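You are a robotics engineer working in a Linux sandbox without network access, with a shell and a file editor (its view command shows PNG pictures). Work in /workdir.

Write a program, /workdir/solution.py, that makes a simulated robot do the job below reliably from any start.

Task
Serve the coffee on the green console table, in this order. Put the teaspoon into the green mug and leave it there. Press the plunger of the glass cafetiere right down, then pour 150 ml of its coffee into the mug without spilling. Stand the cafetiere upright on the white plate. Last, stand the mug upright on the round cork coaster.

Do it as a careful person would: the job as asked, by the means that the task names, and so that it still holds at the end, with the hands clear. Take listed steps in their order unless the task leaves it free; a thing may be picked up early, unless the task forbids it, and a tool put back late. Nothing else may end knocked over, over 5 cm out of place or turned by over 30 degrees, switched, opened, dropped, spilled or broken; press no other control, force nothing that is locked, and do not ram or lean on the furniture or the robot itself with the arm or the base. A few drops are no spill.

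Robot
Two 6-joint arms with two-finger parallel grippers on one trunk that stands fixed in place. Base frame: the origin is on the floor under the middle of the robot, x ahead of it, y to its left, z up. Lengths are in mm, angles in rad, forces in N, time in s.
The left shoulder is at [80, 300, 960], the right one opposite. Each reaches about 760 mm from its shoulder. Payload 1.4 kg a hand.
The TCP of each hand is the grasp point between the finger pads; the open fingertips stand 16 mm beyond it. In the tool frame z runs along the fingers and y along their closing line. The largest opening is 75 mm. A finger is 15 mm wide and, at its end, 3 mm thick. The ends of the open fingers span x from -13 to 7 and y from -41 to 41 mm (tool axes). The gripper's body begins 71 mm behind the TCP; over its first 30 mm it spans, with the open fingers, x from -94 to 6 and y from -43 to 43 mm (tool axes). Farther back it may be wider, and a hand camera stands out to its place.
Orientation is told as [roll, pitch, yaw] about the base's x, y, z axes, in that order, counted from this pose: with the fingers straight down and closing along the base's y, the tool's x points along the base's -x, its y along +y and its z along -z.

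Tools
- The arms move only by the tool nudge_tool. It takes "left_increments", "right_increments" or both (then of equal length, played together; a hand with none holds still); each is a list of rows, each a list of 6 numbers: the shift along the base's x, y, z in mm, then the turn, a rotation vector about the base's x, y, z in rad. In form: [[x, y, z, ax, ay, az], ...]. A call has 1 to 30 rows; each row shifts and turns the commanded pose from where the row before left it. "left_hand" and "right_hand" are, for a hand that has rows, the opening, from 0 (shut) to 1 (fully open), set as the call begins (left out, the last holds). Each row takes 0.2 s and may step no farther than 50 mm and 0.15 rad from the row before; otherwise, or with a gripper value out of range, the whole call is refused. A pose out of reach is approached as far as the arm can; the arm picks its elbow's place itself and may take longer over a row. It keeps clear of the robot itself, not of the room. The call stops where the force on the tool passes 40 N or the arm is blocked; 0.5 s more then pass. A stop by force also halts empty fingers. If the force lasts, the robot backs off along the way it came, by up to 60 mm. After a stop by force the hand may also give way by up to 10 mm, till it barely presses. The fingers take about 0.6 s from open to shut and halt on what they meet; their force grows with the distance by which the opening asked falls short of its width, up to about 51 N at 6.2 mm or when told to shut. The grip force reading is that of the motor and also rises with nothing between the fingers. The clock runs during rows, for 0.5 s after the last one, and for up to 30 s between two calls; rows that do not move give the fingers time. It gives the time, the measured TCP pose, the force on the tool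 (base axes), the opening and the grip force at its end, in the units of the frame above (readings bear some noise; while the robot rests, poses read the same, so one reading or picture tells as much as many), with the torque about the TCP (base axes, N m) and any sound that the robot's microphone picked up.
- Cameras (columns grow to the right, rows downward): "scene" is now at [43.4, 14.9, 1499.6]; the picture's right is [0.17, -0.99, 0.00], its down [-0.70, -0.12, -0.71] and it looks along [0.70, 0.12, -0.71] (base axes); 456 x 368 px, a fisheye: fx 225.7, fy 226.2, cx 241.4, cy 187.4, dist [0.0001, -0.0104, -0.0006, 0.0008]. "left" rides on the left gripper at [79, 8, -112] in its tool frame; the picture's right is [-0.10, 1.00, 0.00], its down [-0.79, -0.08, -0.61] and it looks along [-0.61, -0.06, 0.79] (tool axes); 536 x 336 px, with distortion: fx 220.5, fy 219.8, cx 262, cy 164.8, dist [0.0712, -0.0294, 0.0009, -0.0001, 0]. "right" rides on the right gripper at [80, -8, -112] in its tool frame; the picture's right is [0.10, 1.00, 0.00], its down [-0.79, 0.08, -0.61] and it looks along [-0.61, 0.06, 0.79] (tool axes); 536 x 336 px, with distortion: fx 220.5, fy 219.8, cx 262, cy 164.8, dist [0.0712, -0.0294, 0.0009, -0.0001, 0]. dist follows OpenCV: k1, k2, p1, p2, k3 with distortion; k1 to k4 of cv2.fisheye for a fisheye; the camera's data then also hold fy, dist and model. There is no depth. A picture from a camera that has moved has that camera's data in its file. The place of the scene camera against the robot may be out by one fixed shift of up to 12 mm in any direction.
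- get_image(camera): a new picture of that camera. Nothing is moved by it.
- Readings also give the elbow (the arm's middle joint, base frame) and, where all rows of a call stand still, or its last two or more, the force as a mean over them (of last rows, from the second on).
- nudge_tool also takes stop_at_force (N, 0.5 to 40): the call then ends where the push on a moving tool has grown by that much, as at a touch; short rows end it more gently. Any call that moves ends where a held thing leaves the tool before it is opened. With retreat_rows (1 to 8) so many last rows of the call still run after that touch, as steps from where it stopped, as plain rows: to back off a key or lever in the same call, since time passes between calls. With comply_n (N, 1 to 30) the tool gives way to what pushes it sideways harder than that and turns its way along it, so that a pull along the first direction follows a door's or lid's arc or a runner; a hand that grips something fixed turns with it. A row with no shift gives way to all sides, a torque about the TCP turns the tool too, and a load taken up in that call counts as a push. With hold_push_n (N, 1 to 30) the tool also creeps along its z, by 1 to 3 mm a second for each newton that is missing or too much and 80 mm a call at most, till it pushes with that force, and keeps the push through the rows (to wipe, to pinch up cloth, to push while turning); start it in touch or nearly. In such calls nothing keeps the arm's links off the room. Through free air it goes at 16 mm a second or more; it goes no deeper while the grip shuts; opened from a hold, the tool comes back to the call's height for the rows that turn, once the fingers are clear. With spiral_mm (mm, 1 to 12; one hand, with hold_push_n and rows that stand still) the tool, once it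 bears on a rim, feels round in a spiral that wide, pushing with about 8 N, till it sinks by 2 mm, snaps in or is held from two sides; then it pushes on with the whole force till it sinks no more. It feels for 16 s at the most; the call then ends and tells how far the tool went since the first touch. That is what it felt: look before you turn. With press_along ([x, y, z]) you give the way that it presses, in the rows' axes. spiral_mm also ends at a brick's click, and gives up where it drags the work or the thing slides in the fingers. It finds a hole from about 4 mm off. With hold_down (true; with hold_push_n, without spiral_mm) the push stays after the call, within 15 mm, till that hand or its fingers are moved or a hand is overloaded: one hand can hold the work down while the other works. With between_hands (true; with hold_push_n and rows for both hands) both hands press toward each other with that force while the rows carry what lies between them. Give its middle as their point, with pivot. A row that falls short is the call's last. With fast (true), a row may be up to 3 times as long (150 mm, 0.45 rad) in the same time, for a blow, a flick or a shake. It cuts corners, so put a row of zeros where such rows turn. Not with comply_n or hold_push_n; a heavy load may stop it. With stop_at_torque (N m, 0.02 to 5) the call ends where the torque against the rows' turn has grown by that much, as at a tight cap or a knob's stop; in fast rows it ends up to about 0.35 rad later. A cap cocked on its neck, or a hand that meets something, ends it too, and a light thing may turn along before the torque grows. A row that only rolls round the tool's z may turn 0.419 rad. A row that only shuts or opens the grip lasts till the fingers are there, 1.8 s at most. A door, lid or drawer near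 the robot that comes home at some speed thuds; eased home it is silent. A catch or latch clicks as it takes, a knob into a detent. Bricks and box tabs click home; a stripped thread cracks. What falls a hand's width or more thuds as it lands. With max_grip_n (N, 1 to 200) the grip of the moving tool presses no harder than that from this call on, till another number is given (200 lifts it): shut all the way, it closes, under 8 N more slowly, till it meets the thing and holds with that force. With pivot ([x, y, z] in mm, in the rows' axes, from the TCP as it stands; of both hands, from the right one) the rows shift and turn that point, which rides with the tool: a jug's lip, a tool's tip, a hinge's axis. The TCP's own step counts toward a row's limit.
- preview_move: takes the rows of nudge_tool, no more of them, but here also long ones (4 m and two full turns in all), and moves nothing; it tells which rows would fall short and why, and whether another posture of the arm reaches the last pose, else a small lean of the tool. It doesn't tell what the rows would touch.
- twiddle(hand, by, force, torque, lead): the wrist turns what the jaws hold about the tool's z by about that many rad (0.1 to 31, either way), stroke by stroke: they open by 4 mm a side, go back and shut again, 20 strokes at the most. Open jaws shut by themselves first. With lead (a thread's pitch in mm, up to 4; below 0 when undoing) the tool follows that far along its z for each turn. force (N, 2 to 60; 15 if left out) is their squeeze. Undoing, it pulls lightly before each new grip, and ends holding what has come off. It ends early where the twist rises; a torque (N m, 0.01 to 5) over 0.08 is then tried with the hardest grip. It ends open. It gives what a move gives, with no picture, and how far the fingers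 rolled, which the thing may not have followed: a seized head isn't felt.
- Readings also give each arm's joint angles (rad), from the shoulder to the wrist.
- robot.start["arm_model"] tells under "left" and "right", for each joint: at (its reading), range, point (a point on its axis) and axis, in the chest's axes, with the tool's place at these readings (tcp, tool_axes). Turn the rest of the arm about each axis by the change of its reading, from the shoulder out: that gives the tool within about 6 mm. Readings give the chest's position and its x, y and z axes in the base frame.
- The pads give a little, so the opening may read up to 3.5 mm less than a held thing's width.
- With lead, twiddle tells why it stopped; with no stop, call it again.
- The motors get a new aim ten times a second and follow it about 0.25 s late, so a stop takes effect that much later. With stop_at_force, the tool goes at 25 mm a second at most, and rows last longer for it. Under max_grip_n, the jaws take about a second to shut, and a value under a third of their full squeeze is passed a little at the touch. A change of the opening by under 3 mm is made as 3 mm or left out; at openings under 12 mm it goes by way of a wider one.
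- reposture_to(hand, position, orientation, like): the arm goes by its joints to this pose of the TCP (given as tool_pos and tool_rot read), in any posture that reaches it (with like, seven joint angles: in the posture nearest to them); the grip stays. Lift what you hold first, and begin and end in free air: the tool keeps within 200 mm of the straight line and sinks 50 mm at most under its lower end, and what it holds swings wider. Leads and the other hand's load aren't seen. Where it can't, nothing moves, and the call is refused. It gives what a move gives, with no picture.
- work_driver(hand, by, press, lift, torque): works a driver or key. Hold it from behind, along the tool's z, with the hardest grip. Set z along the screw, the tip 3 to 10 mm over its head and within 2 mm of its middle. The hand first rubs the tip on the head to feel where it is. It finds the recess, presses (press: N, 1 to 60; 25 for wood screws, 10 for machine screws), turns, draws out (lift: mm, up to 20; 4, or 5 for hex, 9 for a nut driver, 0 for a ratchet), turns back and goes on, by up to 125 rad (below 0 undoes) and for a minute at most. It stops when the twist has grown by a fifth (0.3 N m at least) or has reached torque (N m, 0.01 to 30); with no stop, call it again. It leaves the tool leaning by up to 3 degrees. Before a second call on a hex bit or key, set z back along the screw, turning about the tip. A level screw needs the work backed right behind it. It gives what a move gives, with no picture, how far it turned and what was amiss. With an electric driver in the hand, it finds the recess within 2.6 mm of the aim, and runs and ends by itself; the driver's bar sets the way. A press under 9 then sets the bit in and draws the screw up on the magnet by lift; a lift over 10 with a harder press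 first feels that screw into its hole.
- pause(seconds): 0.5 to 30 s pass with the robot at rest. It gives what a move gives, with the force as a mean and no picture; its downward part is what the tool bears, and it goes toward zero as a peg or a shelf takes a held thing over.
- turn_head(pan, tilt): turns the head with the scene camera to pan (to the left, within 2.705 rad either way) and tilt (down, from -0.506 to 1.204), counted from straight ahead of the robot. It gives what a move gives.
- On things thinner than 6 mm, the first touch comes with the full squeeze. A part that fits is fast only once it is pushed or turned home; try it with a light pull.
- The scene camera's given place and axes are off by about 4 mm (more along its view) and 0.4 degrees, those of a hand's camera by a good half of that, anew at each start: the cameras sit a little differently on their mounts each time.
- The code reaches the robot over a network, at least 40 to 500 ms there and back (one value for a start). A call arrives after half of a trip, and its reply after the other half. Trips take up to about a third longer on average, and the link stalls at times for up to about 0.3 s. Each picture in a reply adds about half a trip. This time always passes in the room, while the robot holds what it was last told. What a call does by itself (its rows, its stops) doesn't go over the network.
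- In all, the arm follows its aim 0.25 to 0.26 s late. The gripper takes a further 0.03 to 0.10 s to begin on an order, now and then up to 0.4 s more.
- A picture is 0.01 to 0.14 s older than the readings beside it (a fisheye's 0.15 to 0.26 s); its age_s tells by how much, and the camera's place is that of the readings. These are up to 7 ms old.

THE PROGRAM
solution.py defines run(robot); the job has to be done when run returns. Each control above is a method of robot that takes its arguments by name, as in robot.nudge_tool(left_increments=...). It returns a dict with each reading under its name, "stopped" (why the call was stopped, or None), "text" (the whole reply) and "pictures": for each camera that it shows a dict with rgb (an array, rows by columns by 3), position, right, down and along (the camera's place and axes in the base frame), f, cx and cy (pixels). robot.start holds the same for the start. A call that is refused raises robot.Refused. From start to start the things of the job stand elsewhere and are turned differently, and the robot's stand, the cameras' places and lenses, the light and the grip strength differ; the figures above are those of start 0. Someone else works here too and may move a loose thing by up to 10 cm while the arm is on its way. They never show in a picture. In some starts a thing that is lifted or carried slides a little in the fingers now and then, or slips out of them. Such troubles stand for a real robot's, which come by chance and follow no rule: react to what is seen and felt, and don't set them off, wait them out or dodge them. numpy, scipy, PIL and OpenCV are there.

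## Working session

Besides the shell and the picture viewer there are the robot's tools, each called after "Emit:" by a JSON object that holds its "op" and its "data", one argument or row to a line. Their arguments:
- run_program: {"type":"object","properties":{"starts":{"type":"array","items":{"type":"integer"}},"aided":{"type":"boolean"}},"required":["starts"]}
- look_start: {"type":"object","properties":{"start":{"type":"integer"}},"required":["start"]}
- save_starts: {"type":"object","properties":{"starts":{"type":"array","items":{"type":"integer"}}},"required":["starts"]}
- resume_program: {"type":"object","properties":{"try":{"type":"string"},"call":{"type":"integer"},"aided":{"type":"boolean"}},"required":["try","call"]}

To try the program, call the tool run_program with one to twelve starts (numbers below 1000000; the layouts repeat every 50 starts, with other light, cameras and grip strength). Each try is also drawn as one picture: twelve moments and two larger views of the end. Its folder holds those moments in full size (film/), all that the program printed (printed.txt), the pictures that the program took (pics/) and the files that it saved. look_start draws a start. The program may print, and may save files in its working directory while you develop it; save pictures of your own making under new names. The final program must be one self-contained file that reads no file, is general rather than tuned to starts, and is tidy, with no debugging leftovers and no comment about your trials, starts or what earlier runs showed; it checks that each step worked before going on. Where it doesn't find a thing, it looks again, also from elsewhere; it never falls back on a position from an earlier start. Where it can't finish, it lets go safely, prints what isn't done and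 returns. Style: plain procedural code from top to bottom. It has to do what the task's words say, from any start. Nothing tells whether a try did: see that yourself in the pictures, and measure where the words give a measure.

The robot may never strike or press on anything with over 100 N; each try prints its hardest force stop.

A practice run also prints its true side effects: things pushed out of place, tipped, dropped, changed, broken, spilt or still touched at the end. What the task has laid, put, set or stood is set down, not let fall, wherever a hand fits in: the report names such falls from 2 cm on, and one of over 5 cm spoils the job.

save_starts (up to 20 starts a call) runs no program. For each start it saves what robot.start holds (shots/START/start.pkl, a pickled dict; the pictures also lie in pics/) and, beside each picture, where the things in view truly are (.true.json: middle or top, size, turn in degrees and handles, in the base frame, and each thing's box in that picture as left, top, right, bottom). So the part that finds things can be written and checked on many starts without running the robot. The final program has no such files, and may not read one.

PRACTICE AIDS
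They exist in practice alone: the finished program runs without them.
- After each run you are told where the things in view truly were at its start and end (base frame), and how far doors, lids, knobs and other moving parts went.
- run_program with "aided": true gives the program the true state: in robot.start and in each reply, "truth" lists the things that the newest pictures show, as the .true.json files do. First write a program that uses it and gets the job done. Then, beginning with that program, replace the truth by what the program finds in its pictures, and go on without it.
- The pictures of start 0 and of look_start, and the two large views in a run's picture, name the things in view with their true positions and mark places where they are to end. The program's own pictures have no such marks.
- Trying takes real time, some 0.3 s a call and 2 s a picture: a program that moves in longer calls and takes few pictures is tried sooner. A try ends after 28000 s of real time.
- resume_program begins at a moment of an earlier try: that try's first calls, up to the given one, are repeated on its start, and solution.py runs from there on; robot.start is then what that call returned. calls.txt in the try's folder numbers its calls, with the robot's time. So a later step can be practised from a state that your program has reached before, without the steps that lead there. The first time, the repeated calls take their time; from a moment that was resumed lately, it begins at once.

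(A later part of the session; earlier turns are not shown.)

```bash
cd /workdir; cat > tab.py <<'E'
import json,pickle,numpy as np,sys
for s in range(50):
    try:
        st=pickle.load(open(f'shots/{s}/start.pkl','rb'))
    except: continue
    T={}
    for c in ['scene','left','right']:
        for t in json.load(open(f'shots/{s}/pics/000_{c}.true.json'))['things']:
            T.setdefault(t['name'],t)
    def f(n):
        t=T.get(n)
        if not t: return n+':-'
        return '%s %s y%d'%(n[:5],[int(a) for a in t['centre']],t.get('yaw',0))
    print(s,' | '.join(f(n) for n in ['teaspoon','green mug','cafetiere','side plate','coaster']), T.get('cafetiere plunger',{}).get('handles'))
    if len(sys.argv)>1:
        print('     ',[ (n,T[n].get('size')) for n in ['teaspoon','green mug','cafetiere','side plate','coaster'] if n in T], st['left_tool_pos'],st['right_tool_pos'],st['head pan, tilt'], [n for n in T if n not in ['teaspoon','green mug','cafetiere','side plate','coaster'] and 'drawer' not in n])
E
python3 tab.py 1
```

```text
0 teasp [416, 47, 919] y84 | green [620, 174, 962] y-12 | cafet [586, -56, 996] y-86 | side  [484, -310, 922] y-84 | coast [450, 291, 915] y-129 [[584.0, -28.0, 1239.0]]
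      [('teaspoon', [140.0, 29.0, 14.0]), ('green mug', [127.0, 86.0, 100.0]), ('cafetiere', [149.0, 92.0, 167.0]), ('side plate', [200.0, 197.0, 20.0]), ('coaster', [100.0, 100.0, 6.0])] [302.3, 299.1, 891.9] [292.5, -378.4, 884.4] [0.166, 0.785] ['cafetiere plunger', 'blender dial', 'colander', 'mixing bowl']
1 teasp [443, 44, 919] y-87 | green [586, 8, 962] y-5 | cafet [552, -136, 996] y-19 | side  [488, -342, 922] y-163 | coast [537, 172, 915] y107 [[526.0, -127.0, 1239.0]]
      [('teaspoon', [140.0, 29.0, 14.0]), ('green mug', [127.0, 86.0, 100.0]), ('cafetiere', [149.0, 92.0, 167.0]), ('side plate', [200.0, 197.0, 20.0]), ('coaster', [100.0, 100.0, 6.0])] [307.0, 300.3, 884.8] [300.8, -245.7, 884.4] [-0.36, 0.803] ['cafetiere plunger', 'tongs', 'cafetiere lid', 'colander', 'mixing bowl']
2 teasp [491, -104, 919] y48 | green [565, 100, 962] y-109 | cafet [640, -85, 996] y67 | side  [534, -325, 922] y-169 | coast [633, 302, 915] y63 [[629.0, -110.0, 1239.0]]
      [('teaspoon', [140.0, 29.0, 14.0]), ('green mug', [127.0, 86.0, 100.0]), ('cafetiere', [149.0, 92.0, 167.0]), ('side plate', [200.0, 197.0, 20.0]), ('coaster', [100.0, 100.0, 6.0])] [306.9, 297.8, 884.9] [303.2, -299.5, 884.2] [0.073, 0.492] ['cafetiere plunger', 'cafetiere lid']
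3 teasp [465, 107, 919] y92 | green [620, 68, 962] y-135 | cafet [605, -98, 996] y-16 | side  [560, -300, 922] y-180 | coast [616, 339, 915] y-7 [[578.0, -90.0, 1239.0]]
      [('teaspoon', [140.0, 29.0, 14.0]), ('green mug', [127.0, 86.0, 100.0]), ('cafetiere', [149.0, 92.0, 167.0]), ('side plate', [200.0, 197.0, 20.0]), ('coaster', [100.0, 100.0, 6.0])] [307.2, 298.4, 885.3] [307.0, -298.1, 884.4] [0.035, 0.415] ['cafetiere plunger', 'cafetiere lid']
4 teasp [462, 20, 919] y-97 | green [573, 134, 962] y-97 | cafet [578, -17, 996] y-5 | side  [560, -200, 922] y-180 | coast [592, 299, 915] y-95 [[550.0, -14.0, 1239.0]]
      [('teaspoon', [140.0, 29.0, 14.0]), ('green mug', [127.0, 86.0, 100.0]), ('cafetiere', [149.0, 92.0, 167.0]), ('side plate', [200.0, 197.0, 20.0]), ('coaster', [100.0, 100.0, 6.0])] [307.8, 297.9, 885.4] [306.8, -298.8, 884.5] [0.216, 0.515] ['cafetiere plunger', 'fork', 'cafetiere lid', 'colander']
5 teasp [468, 55, 919] y102 | green [652, 164, 962] y11 | cafet [592, -34, 996] y12 | side  [533, -320, 922] y110 | coast [594, 305, 915] y-52 [[565.0, -40.0, 1239.0]]
      [('teaspoon', [140.0, 29.0, 14.0]), ('green mug', [127.0, 86.0, 100.0]), ('cafetiere', [149.0, 92.0, 167.0]), ('side plate', [200.0, 197.0, 20.0]), ('coaster', [100.0, 100.0, 6.0])] [305.6, 298.2, 884.8] [306.2, -298.6, 884.3] [-0.143, 0.784] ['cafetiere plunger', 'cafetiere lid']
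6 teasp [417, 50, 919] y104 | green [565, 65, 962] y-6 | cafet [554, -84, 996] y-47 | side  [510, -289, 922] y-175 | coast [578, 225, 915] y16 [[535.0, -64.0, 1239.0]]
      [('teaspoon', [140.0, 29.0, 14.0]), ('green mug', [127.0, 86.0, 100.0]), ('cafetiere', [149.0, 92.0, 167.0]), ('side plate', [200.0, 197.0, 20.0]), ('coaster', [100.0, 100.0, 6.0])] [306.3, 298.2, 885.0] [307.4, -298.9, 884.1] [-0.483, 0.962] ['cafetiere plunger', 'cafetiere lid', 'colander', 'mixing bowl']
7 teasp [504, 94, 919] y-117 | green [657, 105, 962] y-15 | cafet [541, -61, 996] y-15 | side  [532, -294, 922] y95 | coast [666, 297, 915] y86 [[514.0, -54.0, 1239.0]]
      [('teaspoon', [140.0, 29.0, 14.0]), ('green mug', [127.0, 86.0, 100.0]), ('cafetiere', [149.0, 92.0, 167.0]), ('side plate', [200.0, 197.0, 20.0]), ('coaster', [100.0, 100.0, 6.0])] [307.4, 297.5, 884.8] [307.9, -301.0, 884.5] [-0.26, 0.527] ['cafetiere plunger', 'cafetiere lid']
8 teasp [432, 249, 919] y102 | green [597, 184, 962] y-21 | cafet [553, 28, 996] y88 | side  [490, -263, 922] y79 | coast [460, 424, 915] y-33 [[552.0, 0.0, 1239.0]]
      [('teaspoon', [140.0, 29.0, 14.0]), ('green mug', [127.0, 86.0, 100.0]), ('cafetiere', [149.0, 92.0, 167.0]), ('side plate', [200.0, 197.0, 20.0]), ('coaster', [100.0, 100.0, 6.0])] [308.2, 301.0, 884.4] [299.7, -245.7, 884.3] [-0.236, 1.07] ['cafetiere plunger', 'fork', 'colander', 'cafetiere lid', 'mixing bowl', 'blender dial']
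9 teasp [422, 114, 919] y75 | green [613, 165, 962] y-93 | cafet [609, -86, 996] y-82 | side  [504, -344, 922] y1 | coast [569, 314, 915] y24 [[605.0, -59.0, 1239.0]]
      [('teaspoon', [140.0, 29.0, 14.0]), ('green mug', [127.0, 86.0, 100.0]), ('cafetiere', [149.0, 92.0, 167.0]), ('side plate', [200.0, 197.0, 20.0]), ('coaster', [100.0, 100.0, 6.0])] [306.4, 298.6, 885.3] [307.2, -299.9, 884.3] [-0.145, 0.717] ['cafetiere plunger', 'colander', 'mixing bowl', 'cafetiere lid', 'blender dial']
10 teasp [395, 107, 919] y-180 | green [545, 106, 962] y63 | cafet [406, -57, 996] y-173 | side  [415, -339, 922] y-90 | coast [426, 343, 915] y-6 [[434.0, -54.0, 1239.0]]
      [('teaspoon', [140.0, 29.0, 14.0]), ('green mug', [127.0, 86.0, 100.0]), ('cafetiere', [149.0, 92.0, 167.0]), ('side plate', [200.0, 197.0, 20.0]), ('coaster', [100.0, 100.0, 6.0])] [306.9, 302.7, 1033.3] [236.8, -463.6, 1034.5] [0.159, 1.084] ['cafetiere plunger', 'blender dial', 'cafetiere lid', 'grey cookbook', 'black cookbook']
11 teasp [434, 69, 919] y-62 | green [609, 84, 962] y-16 | cafet [583, -104, 996] y-131 | side  [492, -344, 922] y12 | coast [450, 291, 915] y-9 [[601.0, -83.0, 1239.0]]
      [('teaspoon', [140.0, 29.0, 14.0]), ('green mug', [127.0, 86.0, 100.0]), ('cafetiere', [149.0, 92.0, 167.0]), ('side plate', [200.0, 197.0, 20.0]), ('coaster', [100.0, 100.0, 6.0])] [307.0, 300.2, 885.1] [305.8, -300.1, 884.3] [-0.014, 0.703] ['cafetiere plunger', 'cafetiere lid', 'colander', 'mixing bowl']
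12 teasp [422, -15, 919] y-87 | green [540, 64, 962] y115 | cafet [556, -111, 996] y-4 | side  [510, -300, 922] y-180 | coast [526, 326, 915] y-69 [[528.0, -109.0, 1239.0]]
      [('teaspoon', [140.0, 29.0, 14.0]), ('green mug', [127.0, 86.0, 100.0]), ('cafetiere', [149.0, 92.0, 167.0]), ('side plate', [200.0, 197.0, 20.0]), ('coaster', [100.0, 100.0, 6.0])] [305.7, 298.0, 884.7] [306.1, -298.2, 884.4] [-0.19, 0.606] ['cafetiere plunger', 'cafetiere lid', 'colander', 'mixing bowl']
13 teasp [438, 13, 919] y-57 | green [618, 124, 962] y-175 | cafet [588, -159, 996] y-127 | side  [481, -380, 922] y-170 | coast [507, 291, 915] y-60 [[605.0, -137.0, 1239.0]]
      [('teaspoon', [140.0, 29.0, 14.0]), ('green mug', [127.0, 86.0, 100.0]), ('cafetiere', [149.0, 92.0, 167.0]), ('side plate', [200.0, 197.0, 20.0]), ('coaster', [100.0, 100.0, 6.0])] [307.0, 300.6, 885.3] [299.8, -245.9, 884.5] [-0.182, 0.625] ['cafetiere plunger', 'tongs', 'cafetiere lid']
14 teasp [480, 30, 919] y-90 | green [595, 57, 962] y154 | cafet [643, -98, 996] y172 | side  [549, -342, 922] y-177 | coast [603, 272, 915] y-27 [[670.0, -102.0, 1239.0]]
      [('teaspoon', [140.0, 29.0, 14.0]), ('green mug', [127.0, 86.0, 100.0]), ('cafetiere', [149.0, 92.0, 167.0]), ('side plate', [200.0, 197.0, 20.0]), ('coaster', [100.0, 100.0, 6.0])] [305.9, 298.6, 884.6] [305.6, -297.9, 884.3] [0.127, 0.929] ['cafetiere plunger']
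15 teasp [414, 142, 919] y-81 | green [546, 78, 962] y94 | cafet [591, -66, 996] y-164 | side  [465, -255, 922] y89 | coast [599, 255, 915] y-176 [[618.0, -58.0, 1239.0]]
      [('teaspoon', [140.0, 29.0, 14.0]), ('green mug', [127.0, 86.0, 100.0]), ('cafetiere', [149.0, 92.0, 167.0]), ('side plate', [200.0, 197.0, 20.0]), ('coaster', [100.0, 100.0, 6.0])] [306.0, 299.8, 885.3] [293.3, -378.5, 884.6] [0.178, 0.955] ['cafetiere plunger', 'blender dial', 'colander', 'mixing bowl']
16 teasp [476, 57, 919] y-93 | green [612, 97, 962] y-111 | cafet [555, -103, 996] y-11 | side  [536, -376, 922] y94 | coast [553, 246, 915] y-99 [[528.0, -98.0, 1239.0]]
      [('teaspoon', [140.0, 29.0, 14.0]), ('green mug', [127.0, 86.0, 100.0]), ('cafetiere', [149.0, 92.0, 167.0]), ('side plate', [200.0, 197.0, 20.0]), ('coaster', [100.0, 100.0, 6.0])] [306.5, 298.2, 885.1] [306.9, -299.3, 884.6] [-0.19, 0.874] ['cafetiere plunger', 'cafetiere lid']
17 teasp [468, 68, 919] y83 | green [619, 97, 962] y148 | cafet [561, -74, 996] y-170 | side  [554, -293, 922] y82 | coast [533, 296, 915] y51 [[588.0, -69.0, 1239.0]]
      [('teaspoon', [140.0, 29.0, 14.0]), ('green mug', [127.0, 86.0, 100.0]), ('cafetiere', [149.0, 92.0, 167.0]), ('side plate', [200.0, 197.0, 20.0]), ('coaster', [100.0, 100.0, 6.0])] [305.7, 299.2, 885.2] [307.4, -299.2, 884.5] [0.175, 0.93] ['cafetiere plunger', 'cafetiere lid']
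18 teasp [430, 80, 919] y-90 | green [517, 129, 962] y73 | cafet [590, -53, 996] y27 | side  [470, -277, 922] y-88 | coast [515, 285, 915] y172 [[565.0, -66.0, 1239.0]]
      [('teaspoon', [140.0, 29.0, 14.0]), ('green mug', [127.0, 86.0, 100.0]), ('cafetiere', [149.0, 92.0, 167.0]), ('side plate', [200.0, 197.0, 20.0]), ('coaster', [100.0, 100.0, 6.0])] [305.8, 300.0, 884.7] [292.5, -378.1, 884.4] [-0.305, 0.613] ['cafetiere plunger', 'blender dial', 'colander', 'mixing bowl']
19 teasp [468, 17, 919] y-85 | green [579, 86, 962] y-172 | cafet [623, -87, 996] y-44 | side  [539, -324, 922] y-113 | coast [497, 289, 915] y-130 [[603.0, -68.0, 1239.0]]
      [('teaspoon', [140.0, 29.0, 14.0]), ('green mug', [127.0, 86.0, 100.0]), ('cafetiere', [149.0, 92.0, 167.0]), ('side plate', [200.0, 197.0, 20.0]), ('coaster', [100.0, 100.0, 6.0])] [306.7, 298.3, 885.3] [306.5, -299.7, 884.4] [-0.003, 0.454] ['cafetiere plunger', 'cafetiere lid']
20 teasp [459, 59, 919] y-96 | green [640, 141, 962] y53 | cafet [544, -35, 996] y93 | side  [539, -238, 922] y-178 | coast [522, 289, 915] y-173 [[546.0, -63.0, 1239.0]]
      [('teaspoon', [140.0, 29.0, 14.0]), ('green mug', [127.0, 86.0, 100.0]), ('cafetiere', [149.0, 92.0, 167.0]), ('side plate', [200.0, 197.0, 20.0]), ('coaster', [100.0, 100.0, 6.0])] [306.6, 298.0, 885.1] [307.0, -298.0, 884.2] [-0.066, 0.705] ['cafetiere plunger', 'fork', 'cafetiere lid', 'colander']
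21 teasp [491, 168, 919] y87 | green [576, 114, 962] y-97 | cafet [657, -17, 996] y0 | side  [542, -344, 922] y-99 | coast [520, 378, 915] y175 [[629.0, -17.0, 1239.0]]
      [('teaspoon', [140.0, 29.0, 14.0]), ('green mug', [127.0, 86.0, 100.0]), ('cafetiere', [149.0, 92.0, 167.0]), ('side plate', [200.0, 197.0, 20.0]), ('coaster', [100.0, 100.0, 6.0])] [306.1, 297.9, 885.2] [307.0, -297.9, 884.4] [0.01, 0.705] ['cafetiere plunger', 'fork', 'colander']
22 teasp [430, 80, 919] y-90 | green [638, 123, 962] y81 | cafet [564, -85, 996] y6 | side  [502, -282, 922] y-99 | coast [469, 385, 915] y-95 [[536.0, -88.0, 1239.0]]
      [('teaspoon', [140.0, 29.0, 14.0]), ('green mug', [127.0, 86.0, 100.0]), ('cafetiere', [149.0, 92.0, 167.0]), ('side plate', [200.0, 197.0, 20.0]), ('coaster', [100.0, 100.0, 6.0])] [307.2, 300.2, 884.9] [303.3, -298.3, 884.4] [0.325, 1.1] ['cafetiere plunger', 'cafetiere lid', 'colander', 'mixing bowl', 'blender dial']
23 teasp [501, 162, 919] y84 | green [671, 191, 962] y8 | cafet [620, 21, 996] y-53 | side  [550, -305, 922] y169 | coast [507, 414, 915] y-31 [[603.0, 43.0, 1239.0]]
      [('teaspoon', [140.0, 29.0, 14.0]), ('green mug', [127.0, 86.0, 100.0]), ('cafetiere', [149.0, 92.0, 167.0]), ('side plate', [200.0, 197.0, 20.0]), ('coaster', [100.0, 100.0, 6.0])] [307.8, 298.2, 885.7] [307.5, -298.2, 884.4] [-0.14, 0.627] ['cafetiere plunger', 'cafetiere lid', 'colander']
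24 teasp [494, 4, 919] y79 | green [640, 75, 962] y-99 | cafet [638, -71, 996] y0 | side  [531, -318, 922] y-77 | coast [636, 333, 915] y18 [[610.0, -71.0, 1239.0]]
      [('teaspoon', [140.0, 29.0, 14.0]), ('green mug', [127.0, 86.0, 100.0]), ('cafetiere', [149.0, 92.0, 167.0]), ('side plate', [200.0, 197.0, 20.0]), ('coaster', [100.0, 100.0, 6.0])] [305.5, 298.1, 884.9] [305.8, -297.0, 884.5] [-0.03, 0.449] ['cafetiere plunger', 'cafetiere lid']
25 teasp [485, -8, 919] y61 | green [662, 74, 962] y3 | cafet [640, -70, 996] y-76 | side  [565, -312, 922] y1 | coast [602, 264, 915] y-161 [[633.0, -43.0, 1239.0]]
      [('teaspoon', [140.0, 29.0, 14.0]), ('green mug', [127.0, 86.0, 100.0]), ('cafetiere', [149.0, 92.0, 167.0]), ('side plate', [200.0, 197.0, 20.0]), ('coaster', [100.0, 100.0, 6.0])] [306.2, 297.9, 884.6] [304.7, -298.4, 884.3] [0.112, 0.501] ['cafetiere plunger']
26 teasp [431, 72, 919] y-77 | green [568, 173, 962] y50 | cafet [570, -18, 996] y-30 | side  [501, -345, 922] y94 | coast [547, 360, 915] y-22 [[546.0, -4.0, 1239.0]]
      [('teaspoon', [140.0, 29.0, 14.0]), ('green mug', [127.0, 86.0, 100.0]), ('cafetiere', [149.0, 92.0, 167.0]), ('side plate', [200.0, 197.0, 20.0]), ('coaster', [100.0, 100.0, 6.0])] [307.0, 301.9, 885.5] [306.5, -302.1, 884.4] [0.25, 0.77] ['cafetiere plunger', 'colander', 'mixing bowl', 'cafetiere lid', 'blender dial']
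27 teasp [380, 216, 919] y-109 | green [522, 137, 962] y-48 | cafet [470, -28, 996] y-90 | side  [442, -253, 922] y-92 | coast [521, 341, 915] y-173 [[470.0, 0.0, 1239.0]]
      [('teaspoon', [140.0, 29.0, 14.0]), ('green mug', [127.0, 86.0, 100.0]), ('cafetiere', [149.0, 92.0, 167.0]), ('side plate', [200.0, 197.0, 20.0]), ('coaster', [100.0, 100.0, 6.0])] [305.3, 299.4, 1032.4] [235.7, -461.5, 1034.1] [0.265, 1.1] ['cafetiere plunger', 'cafetiere lid', 'blender dial']
28 teasp [418, 149, 919] y81 | green [537, 46, 962] y46 | cafet [579, -121, 996] y-18 | side  [496, -393, 922] y-169 | coast [576, 256, 915] y-44 [[553.0, -112.0, 1239.0]]
      [('teaspoon', [140.0, 29.0, 14.0]), ('green mug', [127.0, 86.0, 100.0]), ('cafetiere', [149.0, 92.0, 167.0]), ('side plate', [200.0, 197.0, 20.0]), ('coaster', [100.0, 100.0, 6.0])] [306.7, 298.0, 885.2] [306.7, -298.4, 884.8] [-0.267, 1.016] ['cafetiere plunger', 'cafetiere lid', 'colander', 'mixing bowl']
29 teasp [480, 130, 919] y-90 | green [584, 138, 962] y-139 | cafet [570, -28, 996] y-90 | side  [530, -221, 922] y3 | coast [625, 387, 915] y-121 [[570.0, 0.0, 1239.0]]
      [('teaspoon', [140.0, 29.0, 14.0]), ('green mug', [127.0, 86.0, 100.0]), ('cafetiere', [149.0, 92.0, 167.0]), ('side plate', [200.0, 197.0, 20.0]), ('coaster', [100.0, 100.0, 6.0])] [305.0, 298.0, 885.8] [303.9, -299.3, 884.5] [0.251, 0.82] ['cafetiere plunger', 'fork', 'colander']
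30 teasp [474, 138, 919] y114 | green [629, 141, 962] y97 | cafet [504, -61, 996] y12 | side  [543, -263, 922] y74 | coast [484, 311, 915] y-179 [[477.0, -67.0, 1239.0]]
      [('teaspoon', [140.0, 29.0, 14.0]), ('green mug', [127.0, 86.0, 100.0]), ('cafetiere', [149.0, 92.0, 167.0]), ('side plate', [200.0, 197.0, 20.0]), ('coaster', [100.0, 100.0, 6.0])] [306.1, 297.9, 885.2] [306.3, -299.4, 884.3] [0.086, 0.902] ['cafetiere plunger', 'fork', 'cafetiere lid', 'colander']
31 teasp [493, 129, 919] y-91 | green [609, 107, 962] y-168 | cafet [504, -78, 996] y-173 | side  [546, -275, 922] y7 | coast [628, 390, 915] y-4 [[532.0, -75.0, 1239.0]]
      [('teaspoon', [140.0, 29.0, 14.0]), ('green mug', [127.0, 86.0, 100.0]), ('cafetiere', [149.0, 92.0, 167.0]), ('side plate', [200.0, 197.0, 20.0]), ('coaster', [100.0, 100.0, 6.0])] [307.1, 298.5, 885.0] [306.4, -300.0, 884.4] [-0.031, 0.435] ['cafetiere plunger', 'cafetiere lid']
32 teasp [459, 6, 919] y-95 | green [625, 56, 962] y-64 | cafet [588, -109, 996] y89 | side  [551, -359, 922] y-177 | coast [622, 245, 915] y-39 [[587.0, -137.0, 1239.0]]
      [('teaspoon', [140.0, 29.0, 14.0]), ('green mug', [127.0, 86.0, 100.0]), ('cafetiere', [149.0, 92.0, 167.0]), ('side plate', [200.0, 197.0, 20.0]), ('coaster', [100.0, 100.0, 6.0])] [306.3, 298.7, 885.0] [305.9, -300.1, 884.4] [-0.243, 0.663] ['cafetiere plunger', 'cafetiere lid']
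33 teasp [422, 90, 919] y-79 | green [549, 45, 962] y-143 | cafet [548, -156, 996] y-127 | side  [501, -371, 922] y-169 | coast [490, 329, 915] y-120 [[565.0, -134.0, 1239.0]]
      [('teaspoon', [140.0, 29.0, 14.0]), ('green mug', [127.0, 86.0, 100.0]), ('cafetiere', [149.0, 92.0, 167.0]), ('side plate', [200.0, 197.0, 20.0]), ('coaster', [100.0, 100.0, 6.0])] [304.0, 302.1, 886.5] [305.9, -300.8, 884.2] [0.237, 1.031] ['cafetiere plunger', 'cafetiere lid', 'colander', 'mixing bowl']
34 teasp [465, 106, 919] y-97 | green [573, 152, 962] y-171 | cafet [632, -3, 996] y17 | side  [542, -269, 922] y175 | coast [559, 365, 915] y78 [[605.0, -11.0, 1239.0]]
      [('teaspoon', [140.0, 29.0, 14.0]), ('green mug', [127.0, 86.0, 100.0]), ('cafetiere', [149.0, 92.0, 167.0]), ('side plate', [200.0, 197.0, 20.0]), ('coaster', [100.0, 100.0, 6.0])] [306.6, 298.1, 884.9] [307.0, -298.3, 884.4] [0.007, 0.426] ['cafetiere plunger', 'colander']
35 teasp [450, 109, 919] y68 | green [602, 139, 962] y-78 | cafet [517, -67, 996] y-7 | side  [482, -289, 922] y11 | coast [439, 289, 915] y165 [[489.0, -64.0, 1239.0]]
      [('teaspoon', [140.0, 29.0, 14.0]), ('green mug', [127.0, 86.0, 100.0]), ('cafetiere', [149.0, 92.0, 167.0]), ('side plate', [200.0, 197.0, 20.0]), ('coaster', [100.0, 100.0, 6.0])] [306.5, 299.8, 884.8] [290.2, -377.0, 884.4] [0.122, 1.018] ['cafetiere plunger', 'blender dial', 'colander', 'cafetiere lid', 'mixing bowl']
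36 teasp [409, 81, 919] y84 | green [539, 129, 962] y-97 | cafet [538, -42, 996] y107 | side  [492, -326, 922] y15 | coast [559, 371, 915] y-130 [[546.0, -68.0, 1239.0]]
      [('teaspoon', [140.0, 29.0, 14.0]), ('green mug', [127.0, 86.0, 100.0]), ('cafetiere', [149.0, 92.0, 167.0]), ('side plate', [200.0, 197.0, 20.0]), ('coaster', [100.0, 100.0, 6.0])] [308.0, 302.2, 885.0] [306.9, -302.8, 884.3] [-0.188, 0.468] ['cafetiere plunger', 'cafetiere lid', 'colander', 'mixing bowl', 'blender dial']
37 teasp [435, 230, 919] y68 | green [562, 143, 962] y125 | cafet [520, -28, 996] y-90 | side  [482, -262, 922] y-99 | coast [596, 361, 915] y156 [[520.0, 0.0, 1239.0]]
      [('teaspoon', [140.0, 29.0, 14.0]), ('green mug', [127.0, 86.0, 100.0]), ('cafetiere', [149.0, 92.0, 167.0]), ('side plate', [200.0, 197.0, 20.0]), ('coaster', [100.0, 100.0, 6.0])] [306.1, 300.3, 885.1] [300.4, -245.7, 884.5] [0.03, 0.972] ['cafetiere plunger', 'fork', 'cafetiere lid', 'colander', 'mixing bowl', 'blender dial']
38 teasp [465, 92, 919] y-85 | green [580, 110, 962] y-74 | cafet [633, -32, 996] y-4 | side  [534, -335, 922] y-108 | coast [631, 319, 915] y-171 [[605.0, -30.0, 1239.0]]
      [('teaspoon', [140.0, 29.0, 14.0]), ('green mug', [127.0, 86.0, 100.0]), ('cafetiere', [149.0, 92.0, 167.0]), ('side plate', [200.0, 197.0, 20.0]), ('coaster', [100.0, 100.0, 6.0])] [306.4, 298.0, 885.5] [307.5, -298.3, 884.4] [-0.07, 0.445] ['cafetiere plunger']
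39 teasp [423, 153, 919] y86 | green [612, 109, 962] y2 | cafet [558, -34, 996] y28 | side  [480, -312, 922] y162 | coast [554, 355, 915] y6 [[534.0, -47.0, 1239.0]]
      [('teaspoon', [140.0, 29.0, 14.0]), ('green mug', [127.0, 86.0, 100.0]), ('cafetiere', [149.0, 92.0, 167.0]), ('side plate', [200.0, 197.0, 20.0]), ('coaster', [100.0, 100.0, 6.0])] [305.8, 300.4, 885.2] [293.0, -377.9, 884.7] [0.22, 1.011] ['cafetiere plunger', 'blender dial', 'colander', 'mixing bowl']
40 teasp [456, 200, 919] y-96 | green [570, 220, 962] y0 | cafet [598, 81, 996] y-141 | side  [510, -150, 922] y-180 | coast [627, 350, 915] y-16 [[620.0, 98.0, 1239.0]]
      [('teaspoon', [140.0, 29.0, 14.0]), ('green mug', [127.0, 86.0, 100.0]), ('cafetiere', [149.0, 92.0, 167.0]), ('side plate', [200.0, 197.0, 20.0]), ('coaster', [100.0, 100.0, 6.0])] [306.0, 302.2, 885.1] [307.7, -299.8, 884.6] [0.297, 0.785] ['cafetiere plunger', 'fork', 'blender dial', 'colander', 'mixing bowl', 'cafetiere lid', 'black saucepan']
41 teasp [460, 43, 919] y-10 | green [633, 134, 962] y83 | cafet [609, -58, 996] y97 | side  [490, -283, 922] y6 | coast [494, 322, 915] y145 [[612.0, -86.0, 1239.0]]
      [('teaspoon', [140.0, 29.0, 14.0]), ('green mug', [127.0, 86.0, 100.0]), ('cafetiere', [149.0, 92.0, 167.0]), ('side plate', [200.0, 197.0, 20.0]), ('coaster', [100.0, 100.0, 6.0])] [306.1, 302.2, 884.7] [306.4, -301.8, 884.4] [0.087, 0.778] ['cafetiere plunger', 'colander', 'cafetiere lid', 'mixing bowl', 'blender dial']
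42 teasp [431, 143, 919] y-98 | green [612, 90, 962] y-120 | cafet [531, -100, 996] y164 | side  [468, -285, 922] y-86 | coast [585, 346, 915] y21 [[558.0, -107.0, 1239.0]]
      [('teaspoon', [140.0, 29.0, 14.0]), ('green mug', [127.0, 86.0, 100.0]), ('cafetiere', [149.0, 92.0, 167.0]), ('side plate', [200.0, 197.0, 20.0]), ('coaster', [100.0, 100.0, 6.0])] [306.1, 299.8, 1033.0] [236.7, -463.2, 1034.8] [-0.211, 0.782] ['cafetiere plunger', 'blender dial']
43 teasp [599, 56, 919] y13 | green [539, 183, 962] y81 | cafet [512, -116, 996] y-134 | side  [528, -365, 922] y-92 | coast [706, 266, 915] y167 [[531.0, -96.0, 1239.0]]
      [('teaspoon', [140.0, 29.0, 14.0]), ('green mug', [127.0, 86.0, 100.0]), ('cafetiere', [149.0, 92.0, 167.0]), ('side plate', [200.0, 197.0, 20.0]), ('coaster', [100.0, 100.0, 6.0])] [306.3, 297.5, 885.1] [307.8, -299.4, 884.4] [-0.511, 0.85] ['cafetiere plunger', 'cafetiere lid']
44 teasp [542, 177, 919] y17 | green [685, 141, 962] y-87 | cafet [570, -28, 996] y-90 | side  [531, -302, 922] y-75 | coast [533, 299, 915] y56 [[570.0, 0.0, 1239.0]]
      [('teaspoon', [140.0, 29.0, 14.0]), ('green mug', [127.0, 86.0, 100.0]), ('cafetiere', [149.0, 92.0, 167.0]), ('side plate', [200.0, 197.0, 20.0]), ('coaster', [100.0, 100.0, 6.0])] [305.8, 297.9, 885.1] [306.4, -299.1, 884.4] [0.227, 0.684] ['cafetiere plunger', 'fork', 'colander', 'cafetiere lid']
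45 teasp [475, 111, 919] y74 | green [657, 144, 962] y67 | cafet [629, -52, 996] y-156 | side  [560, -250, 922] y-180 | coast [628, 392, 915] y125 [[654.0, -41.0, 1239.0]]
      [('teaspoon', [140.0, 29.0, 14.0]), ('green mug', [127.0, 86.0, 100.0]), ('cafetiere', [149.0, 92.0, 167.0]), ('side plate', [200.0, 197.0, 20.0]), ('coaster', [100.0, 100.0, 6.0])] [305.6, 297.9, 884.6] [306.5, -299.2, 884.1] [-0.009, 0.649] ['cafetiere plunger']
46 teasp [446, 179, 919] y158 | green [596, 146, 962] y-113 | cafet [594, -62, 996] y117 | side  [492, -299, 922] y17 | coast [559, 372, 915] y94 [[607.0, -87.0, 1239.0]]
      [('teaspoon', [140.0, 29.0, 14.0]), ('green mug', [127.0, 86.0, 100.0]), ('cafetiere', [149.0, 92.0, 167.0]), ('side plate', [200.0, 197.0, 20.0]), ('coaster', [100.0, 100.0, 6.0])] [306.6, 302.6, 885.4] [306.8, -302.1, 884.3] [-0.185, 0.468] ['cafetiere plunger', 'colander', 'cafetiere lid', 'mixing bowl', 'blender dial']
47 teasp [417, 62, 919] y-100 | green [586, 173, 962] y93 | cafet [564, -29, 996] y-156 | side  [465, -284, 922] y-2 | coast [591, 315, 915] y17 [[589.0, -18.0, 1239.0]]
      [('teaspoon', [140.0, 29.0, 14.0]), ('green mug', [127.0, 86.0, 100.0]), ('cafetiere', [149.0, 92.0, 167.0]), ('side plate', [200.0, 197.0, 20.0]), ('coaster', [100.0, 100.0, 6.0])] [305.7, 301.6, 1033.2] [236.3, -462.8, 1034.6] [-0.005, 0.562] ['cafetiere plunger', 'blender dial', 'cafetiere lid']
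48 teasp [416, 18, 919] y75 | green [545, 39, 962] y-6 | cafet [588, -114, 996] y-6 | side  [483, -319, 922] y-12 | coast [622, 274, 915] y-168 [[560.0, -111.0, 1239.0]]
      [('teaspoon', [140.0, 29.0, 14.0]), ('green mug', [127.0, 86.0, 100.0]), ('cafetiere', [149.0, 92.0, 167.0]), ('side plate', [200.0, 197.0, 20.0]), ('coaster', [100.0, 100.0, 6.0])] [306.7, 299.6, 885.3] [300.2, -245.9, 884.2] [-0.072, 0.45] ['cafetiere plunger', 'tongs', 'cafetiere lid', 'colander', 'mixing bowl']
49 teasp [429, 38, 919] y91 | green [626, 104, 962] y-178 | cafet [566, -43, 996] y116 | side  [472, -259, 922] y175 | coast [478, 352, 915] y-44 [[578.0, -68.0, 1239.0]]
      [('teaspoon', [140.0, 29.0, 14.0]), ('green mug', [127.0, 86.0, 100.0]), ('cafetiere', [149.0, 92.0, 167.0]), ('side plate', [200.0, 197.0, 20.0]), ('coaster', [100.0, 100.0, 6.0])] [305.7, 300.1, 884.8] [293.2, -377.9, 884.3] [-0.29, 0.871] ['cafetiere plunger', 'blender dial', 'colander', 'mixing bowl']
```

```bash
cd /workdir; mkdir -p v; python3 -c "
import cv2,numpy as np,pickle
def crop(s):
    st=pickle.load(open(f'shots/{s}/start.pkl','rb'))
    return st['pictures']['scene']['rgb'][:,:,::-1]
for k in range(0,50,12):
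    ims=[crop(s) for s in range(k,min(k+12,50))]
    while len(ims)<12: ims.append(ims[0]*0)
    cv2.imwrite(f'v/m{k}.png',np.vstack([np.hstack(ims[i*4:i*4+4]) for i in range(3)]))
im=crop(0); cv2.imwrite('v/a.png',cv2.resize(im[80:290,140:440],None,fx=5,fy=5,interpolation=cv2.INTER_CUBIC))
"
```

```text
(no output)
```

View /workdir/v/m0.png

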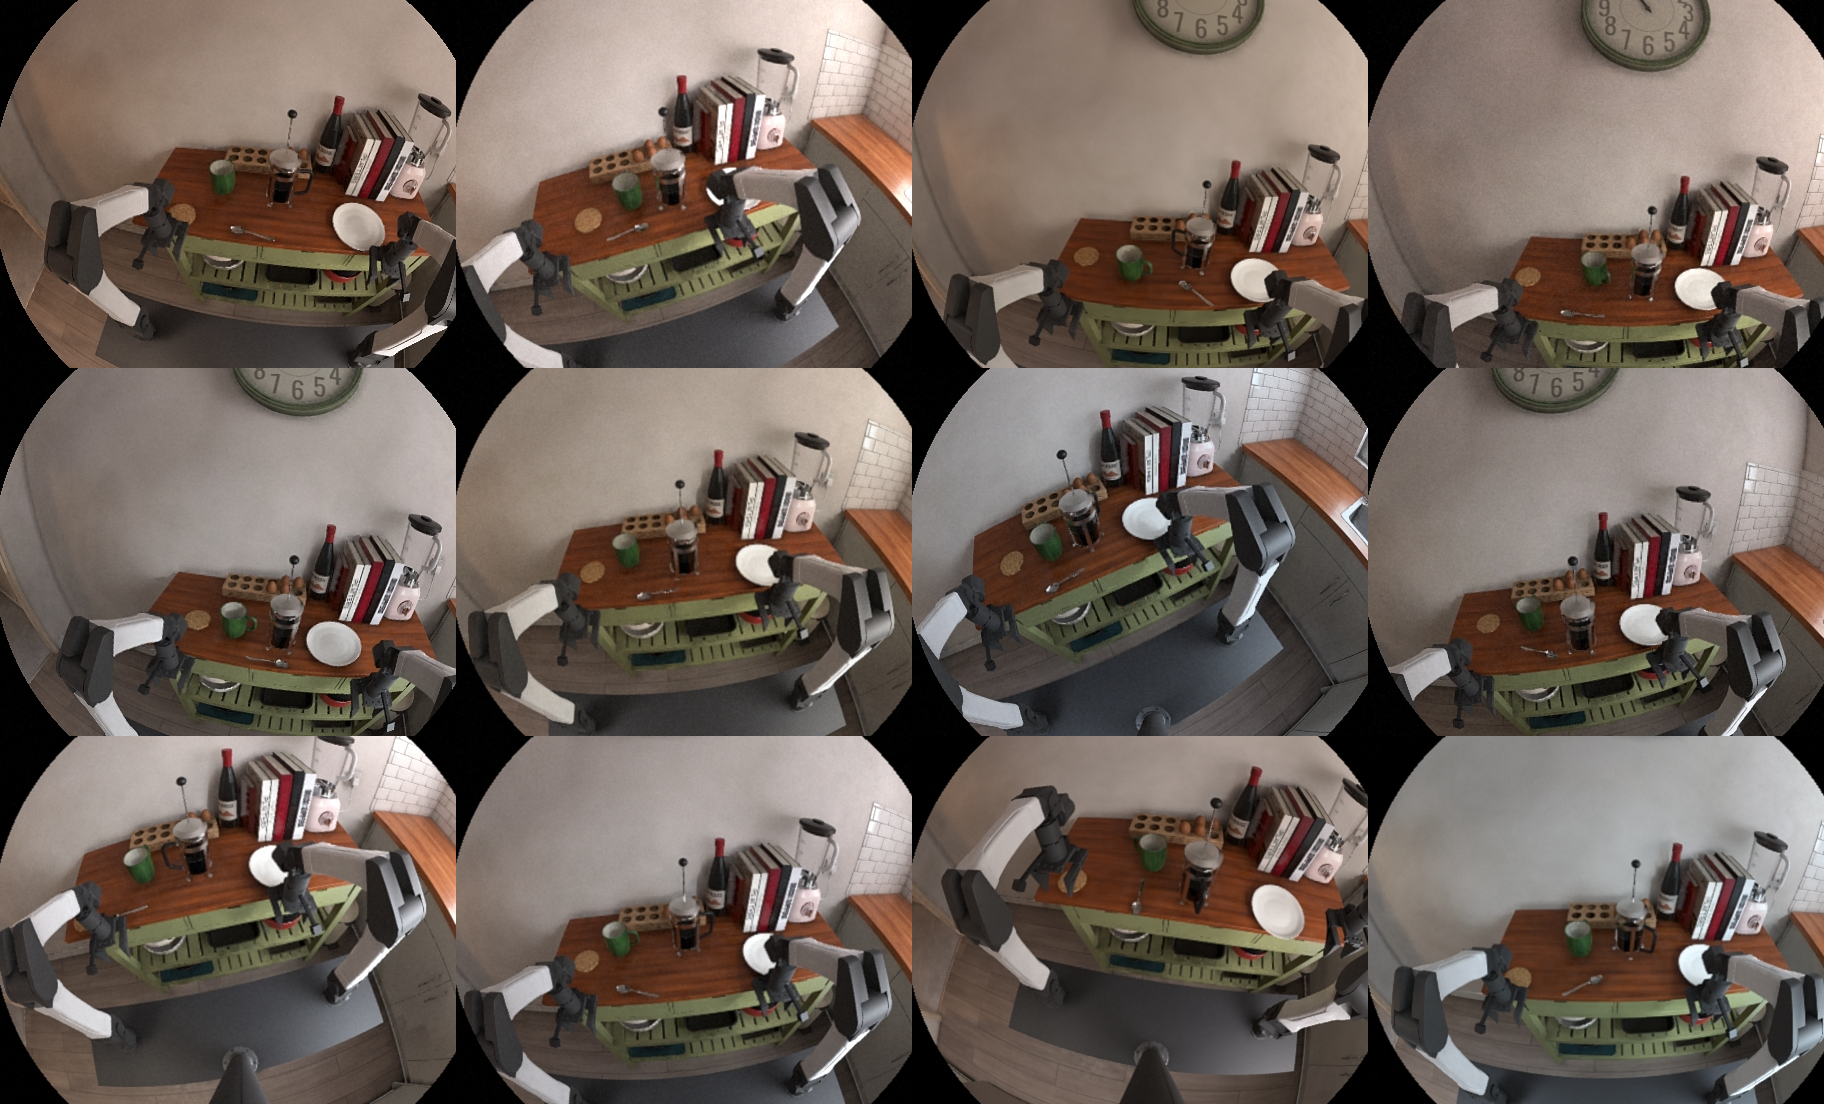

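View /workdir/v/a.png

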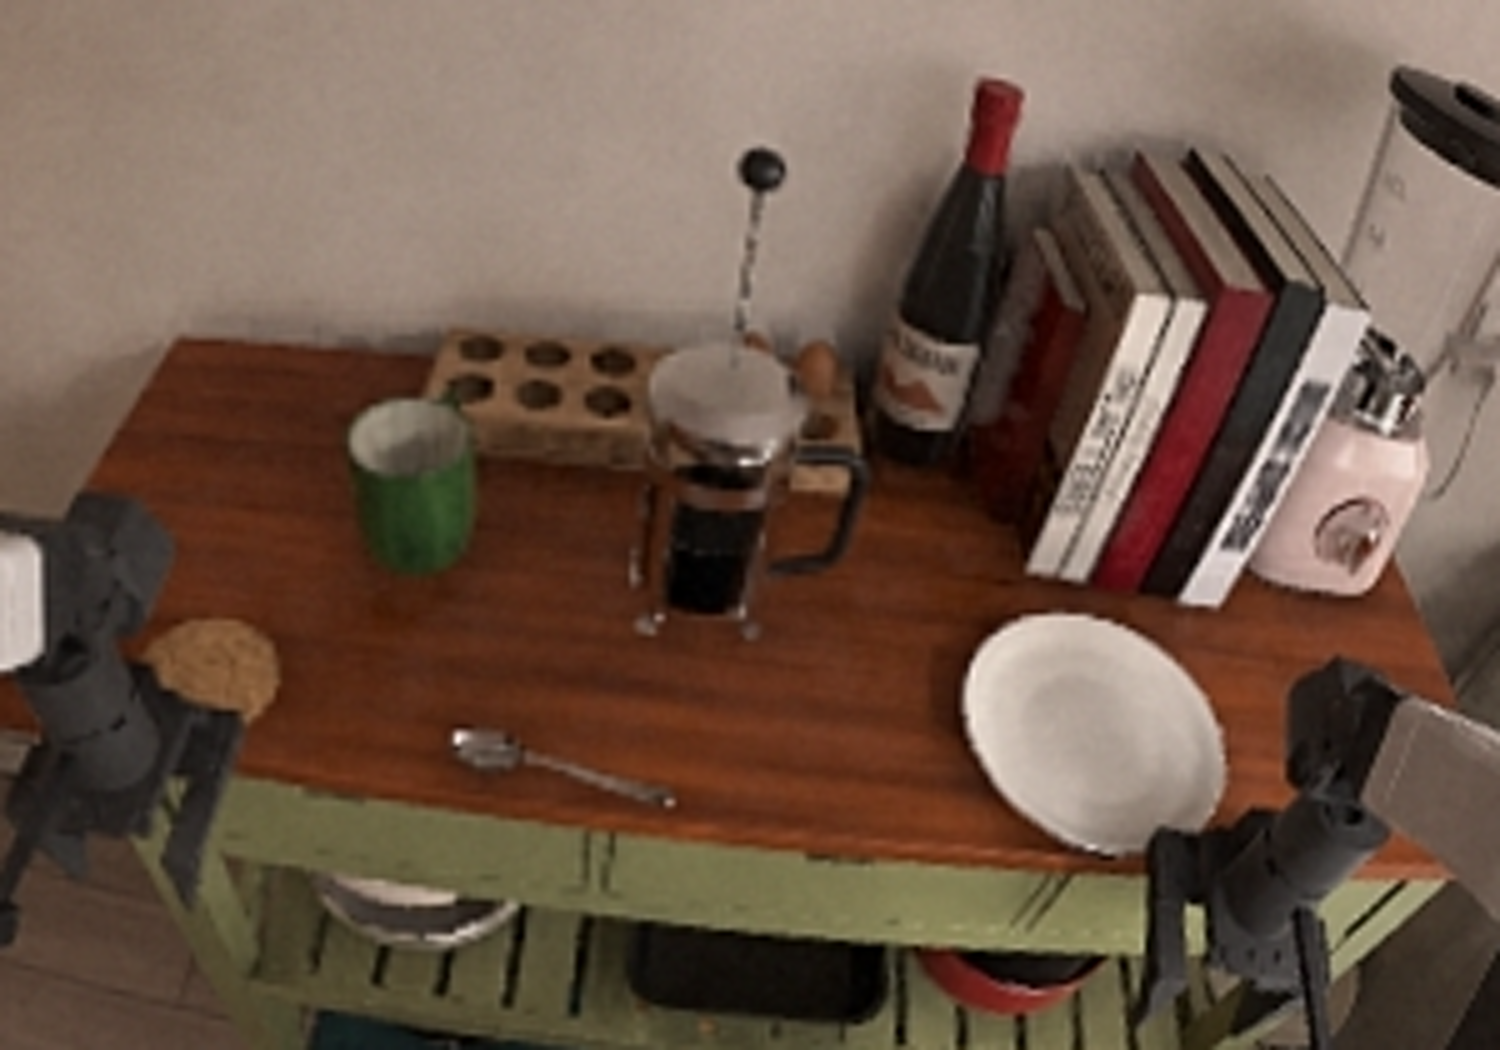

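```bash
cd /workdir; cat > common.py <<'E'
import json,pickle,numpy as np,cv2
def load(s):
    st=pickle.load(open(f'shots/{s}/start.pkl','rb'))
    T={}
    for c in ['scene','left','right']:
        for t in json.load(open(f'shots/{s}/pics/000_{c}.true.json'))['things']:
            T.setdefault(t['name'],t)
    return st,T
def project(cam,P):
    P=np.atleast_2d(np.asarray(P,float))-np.asarray(cam['position'])
    x=P@np.asarray(cam['right']);y=P@np.asarray(cam['down']);z=P@np.asarray(cam['along'])
    k=cam['dist']
    if cam['model']=='fisheye':
        r=np.hypot(x,y)+1e-9;th=np.arctan2(r,z);t2=th*th
        s=th*(1+t2*(k[0]+t2*(k[1]+t2*(k[2]+t2*k[3]))))/r
        u,v=x*s,y*s
    else:
        z=np.maximum(z,1e-3);x=x/z;y=y/z;r2=x*x+y*y
        s=1+r2*(k[0]+r2*(k[1]+r2*k[4]))
        u=x*s+2*k[2]*x*y+k[3]*(r2+2*x*x);v=y*s+k[2]*(r2+2*y*y)+2*k[3]*x*y
    return np.stack([cam['cx']+cam['f']*u,cam['cy']+cam['fy']*v],-1)
def topview(cam,z=912,x=(300,850),y=(-700,550),res=2):
    X,Y=np.meshgrid(np.arange(x[1],x[0],-res),np.arange(y[1],y[0],-res),indexing='ij')
    uv=project(cam,np.stack([X.ravel(),Y.ravel(),X.ravel()*0+z],1)).astype('f4')
    return cv2.remap(cam['rgb'],uv[:,0].reshape(X.shape),uv[:,1].reshape(X.shape),cv2.INTER_CUBIC)
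E
python3 -c "
from common import *
ims=[]
for s in [10,27,42,47,43,44,40,8,30,41,14,21]:
    st,T=load(s); im=topview(st['pictures']['scene'])[:,:,::-1].copy()
    cv2.putText(im,str(s),(5,20),0,0.7,(0,255,255),2)
    ims.append(im)
cv2.imwrite('v/a.png',np.vstack([np.hstack(ims[i*3:i*3+3]) for i in range(4)]))
"
```

```text
(no output)
```

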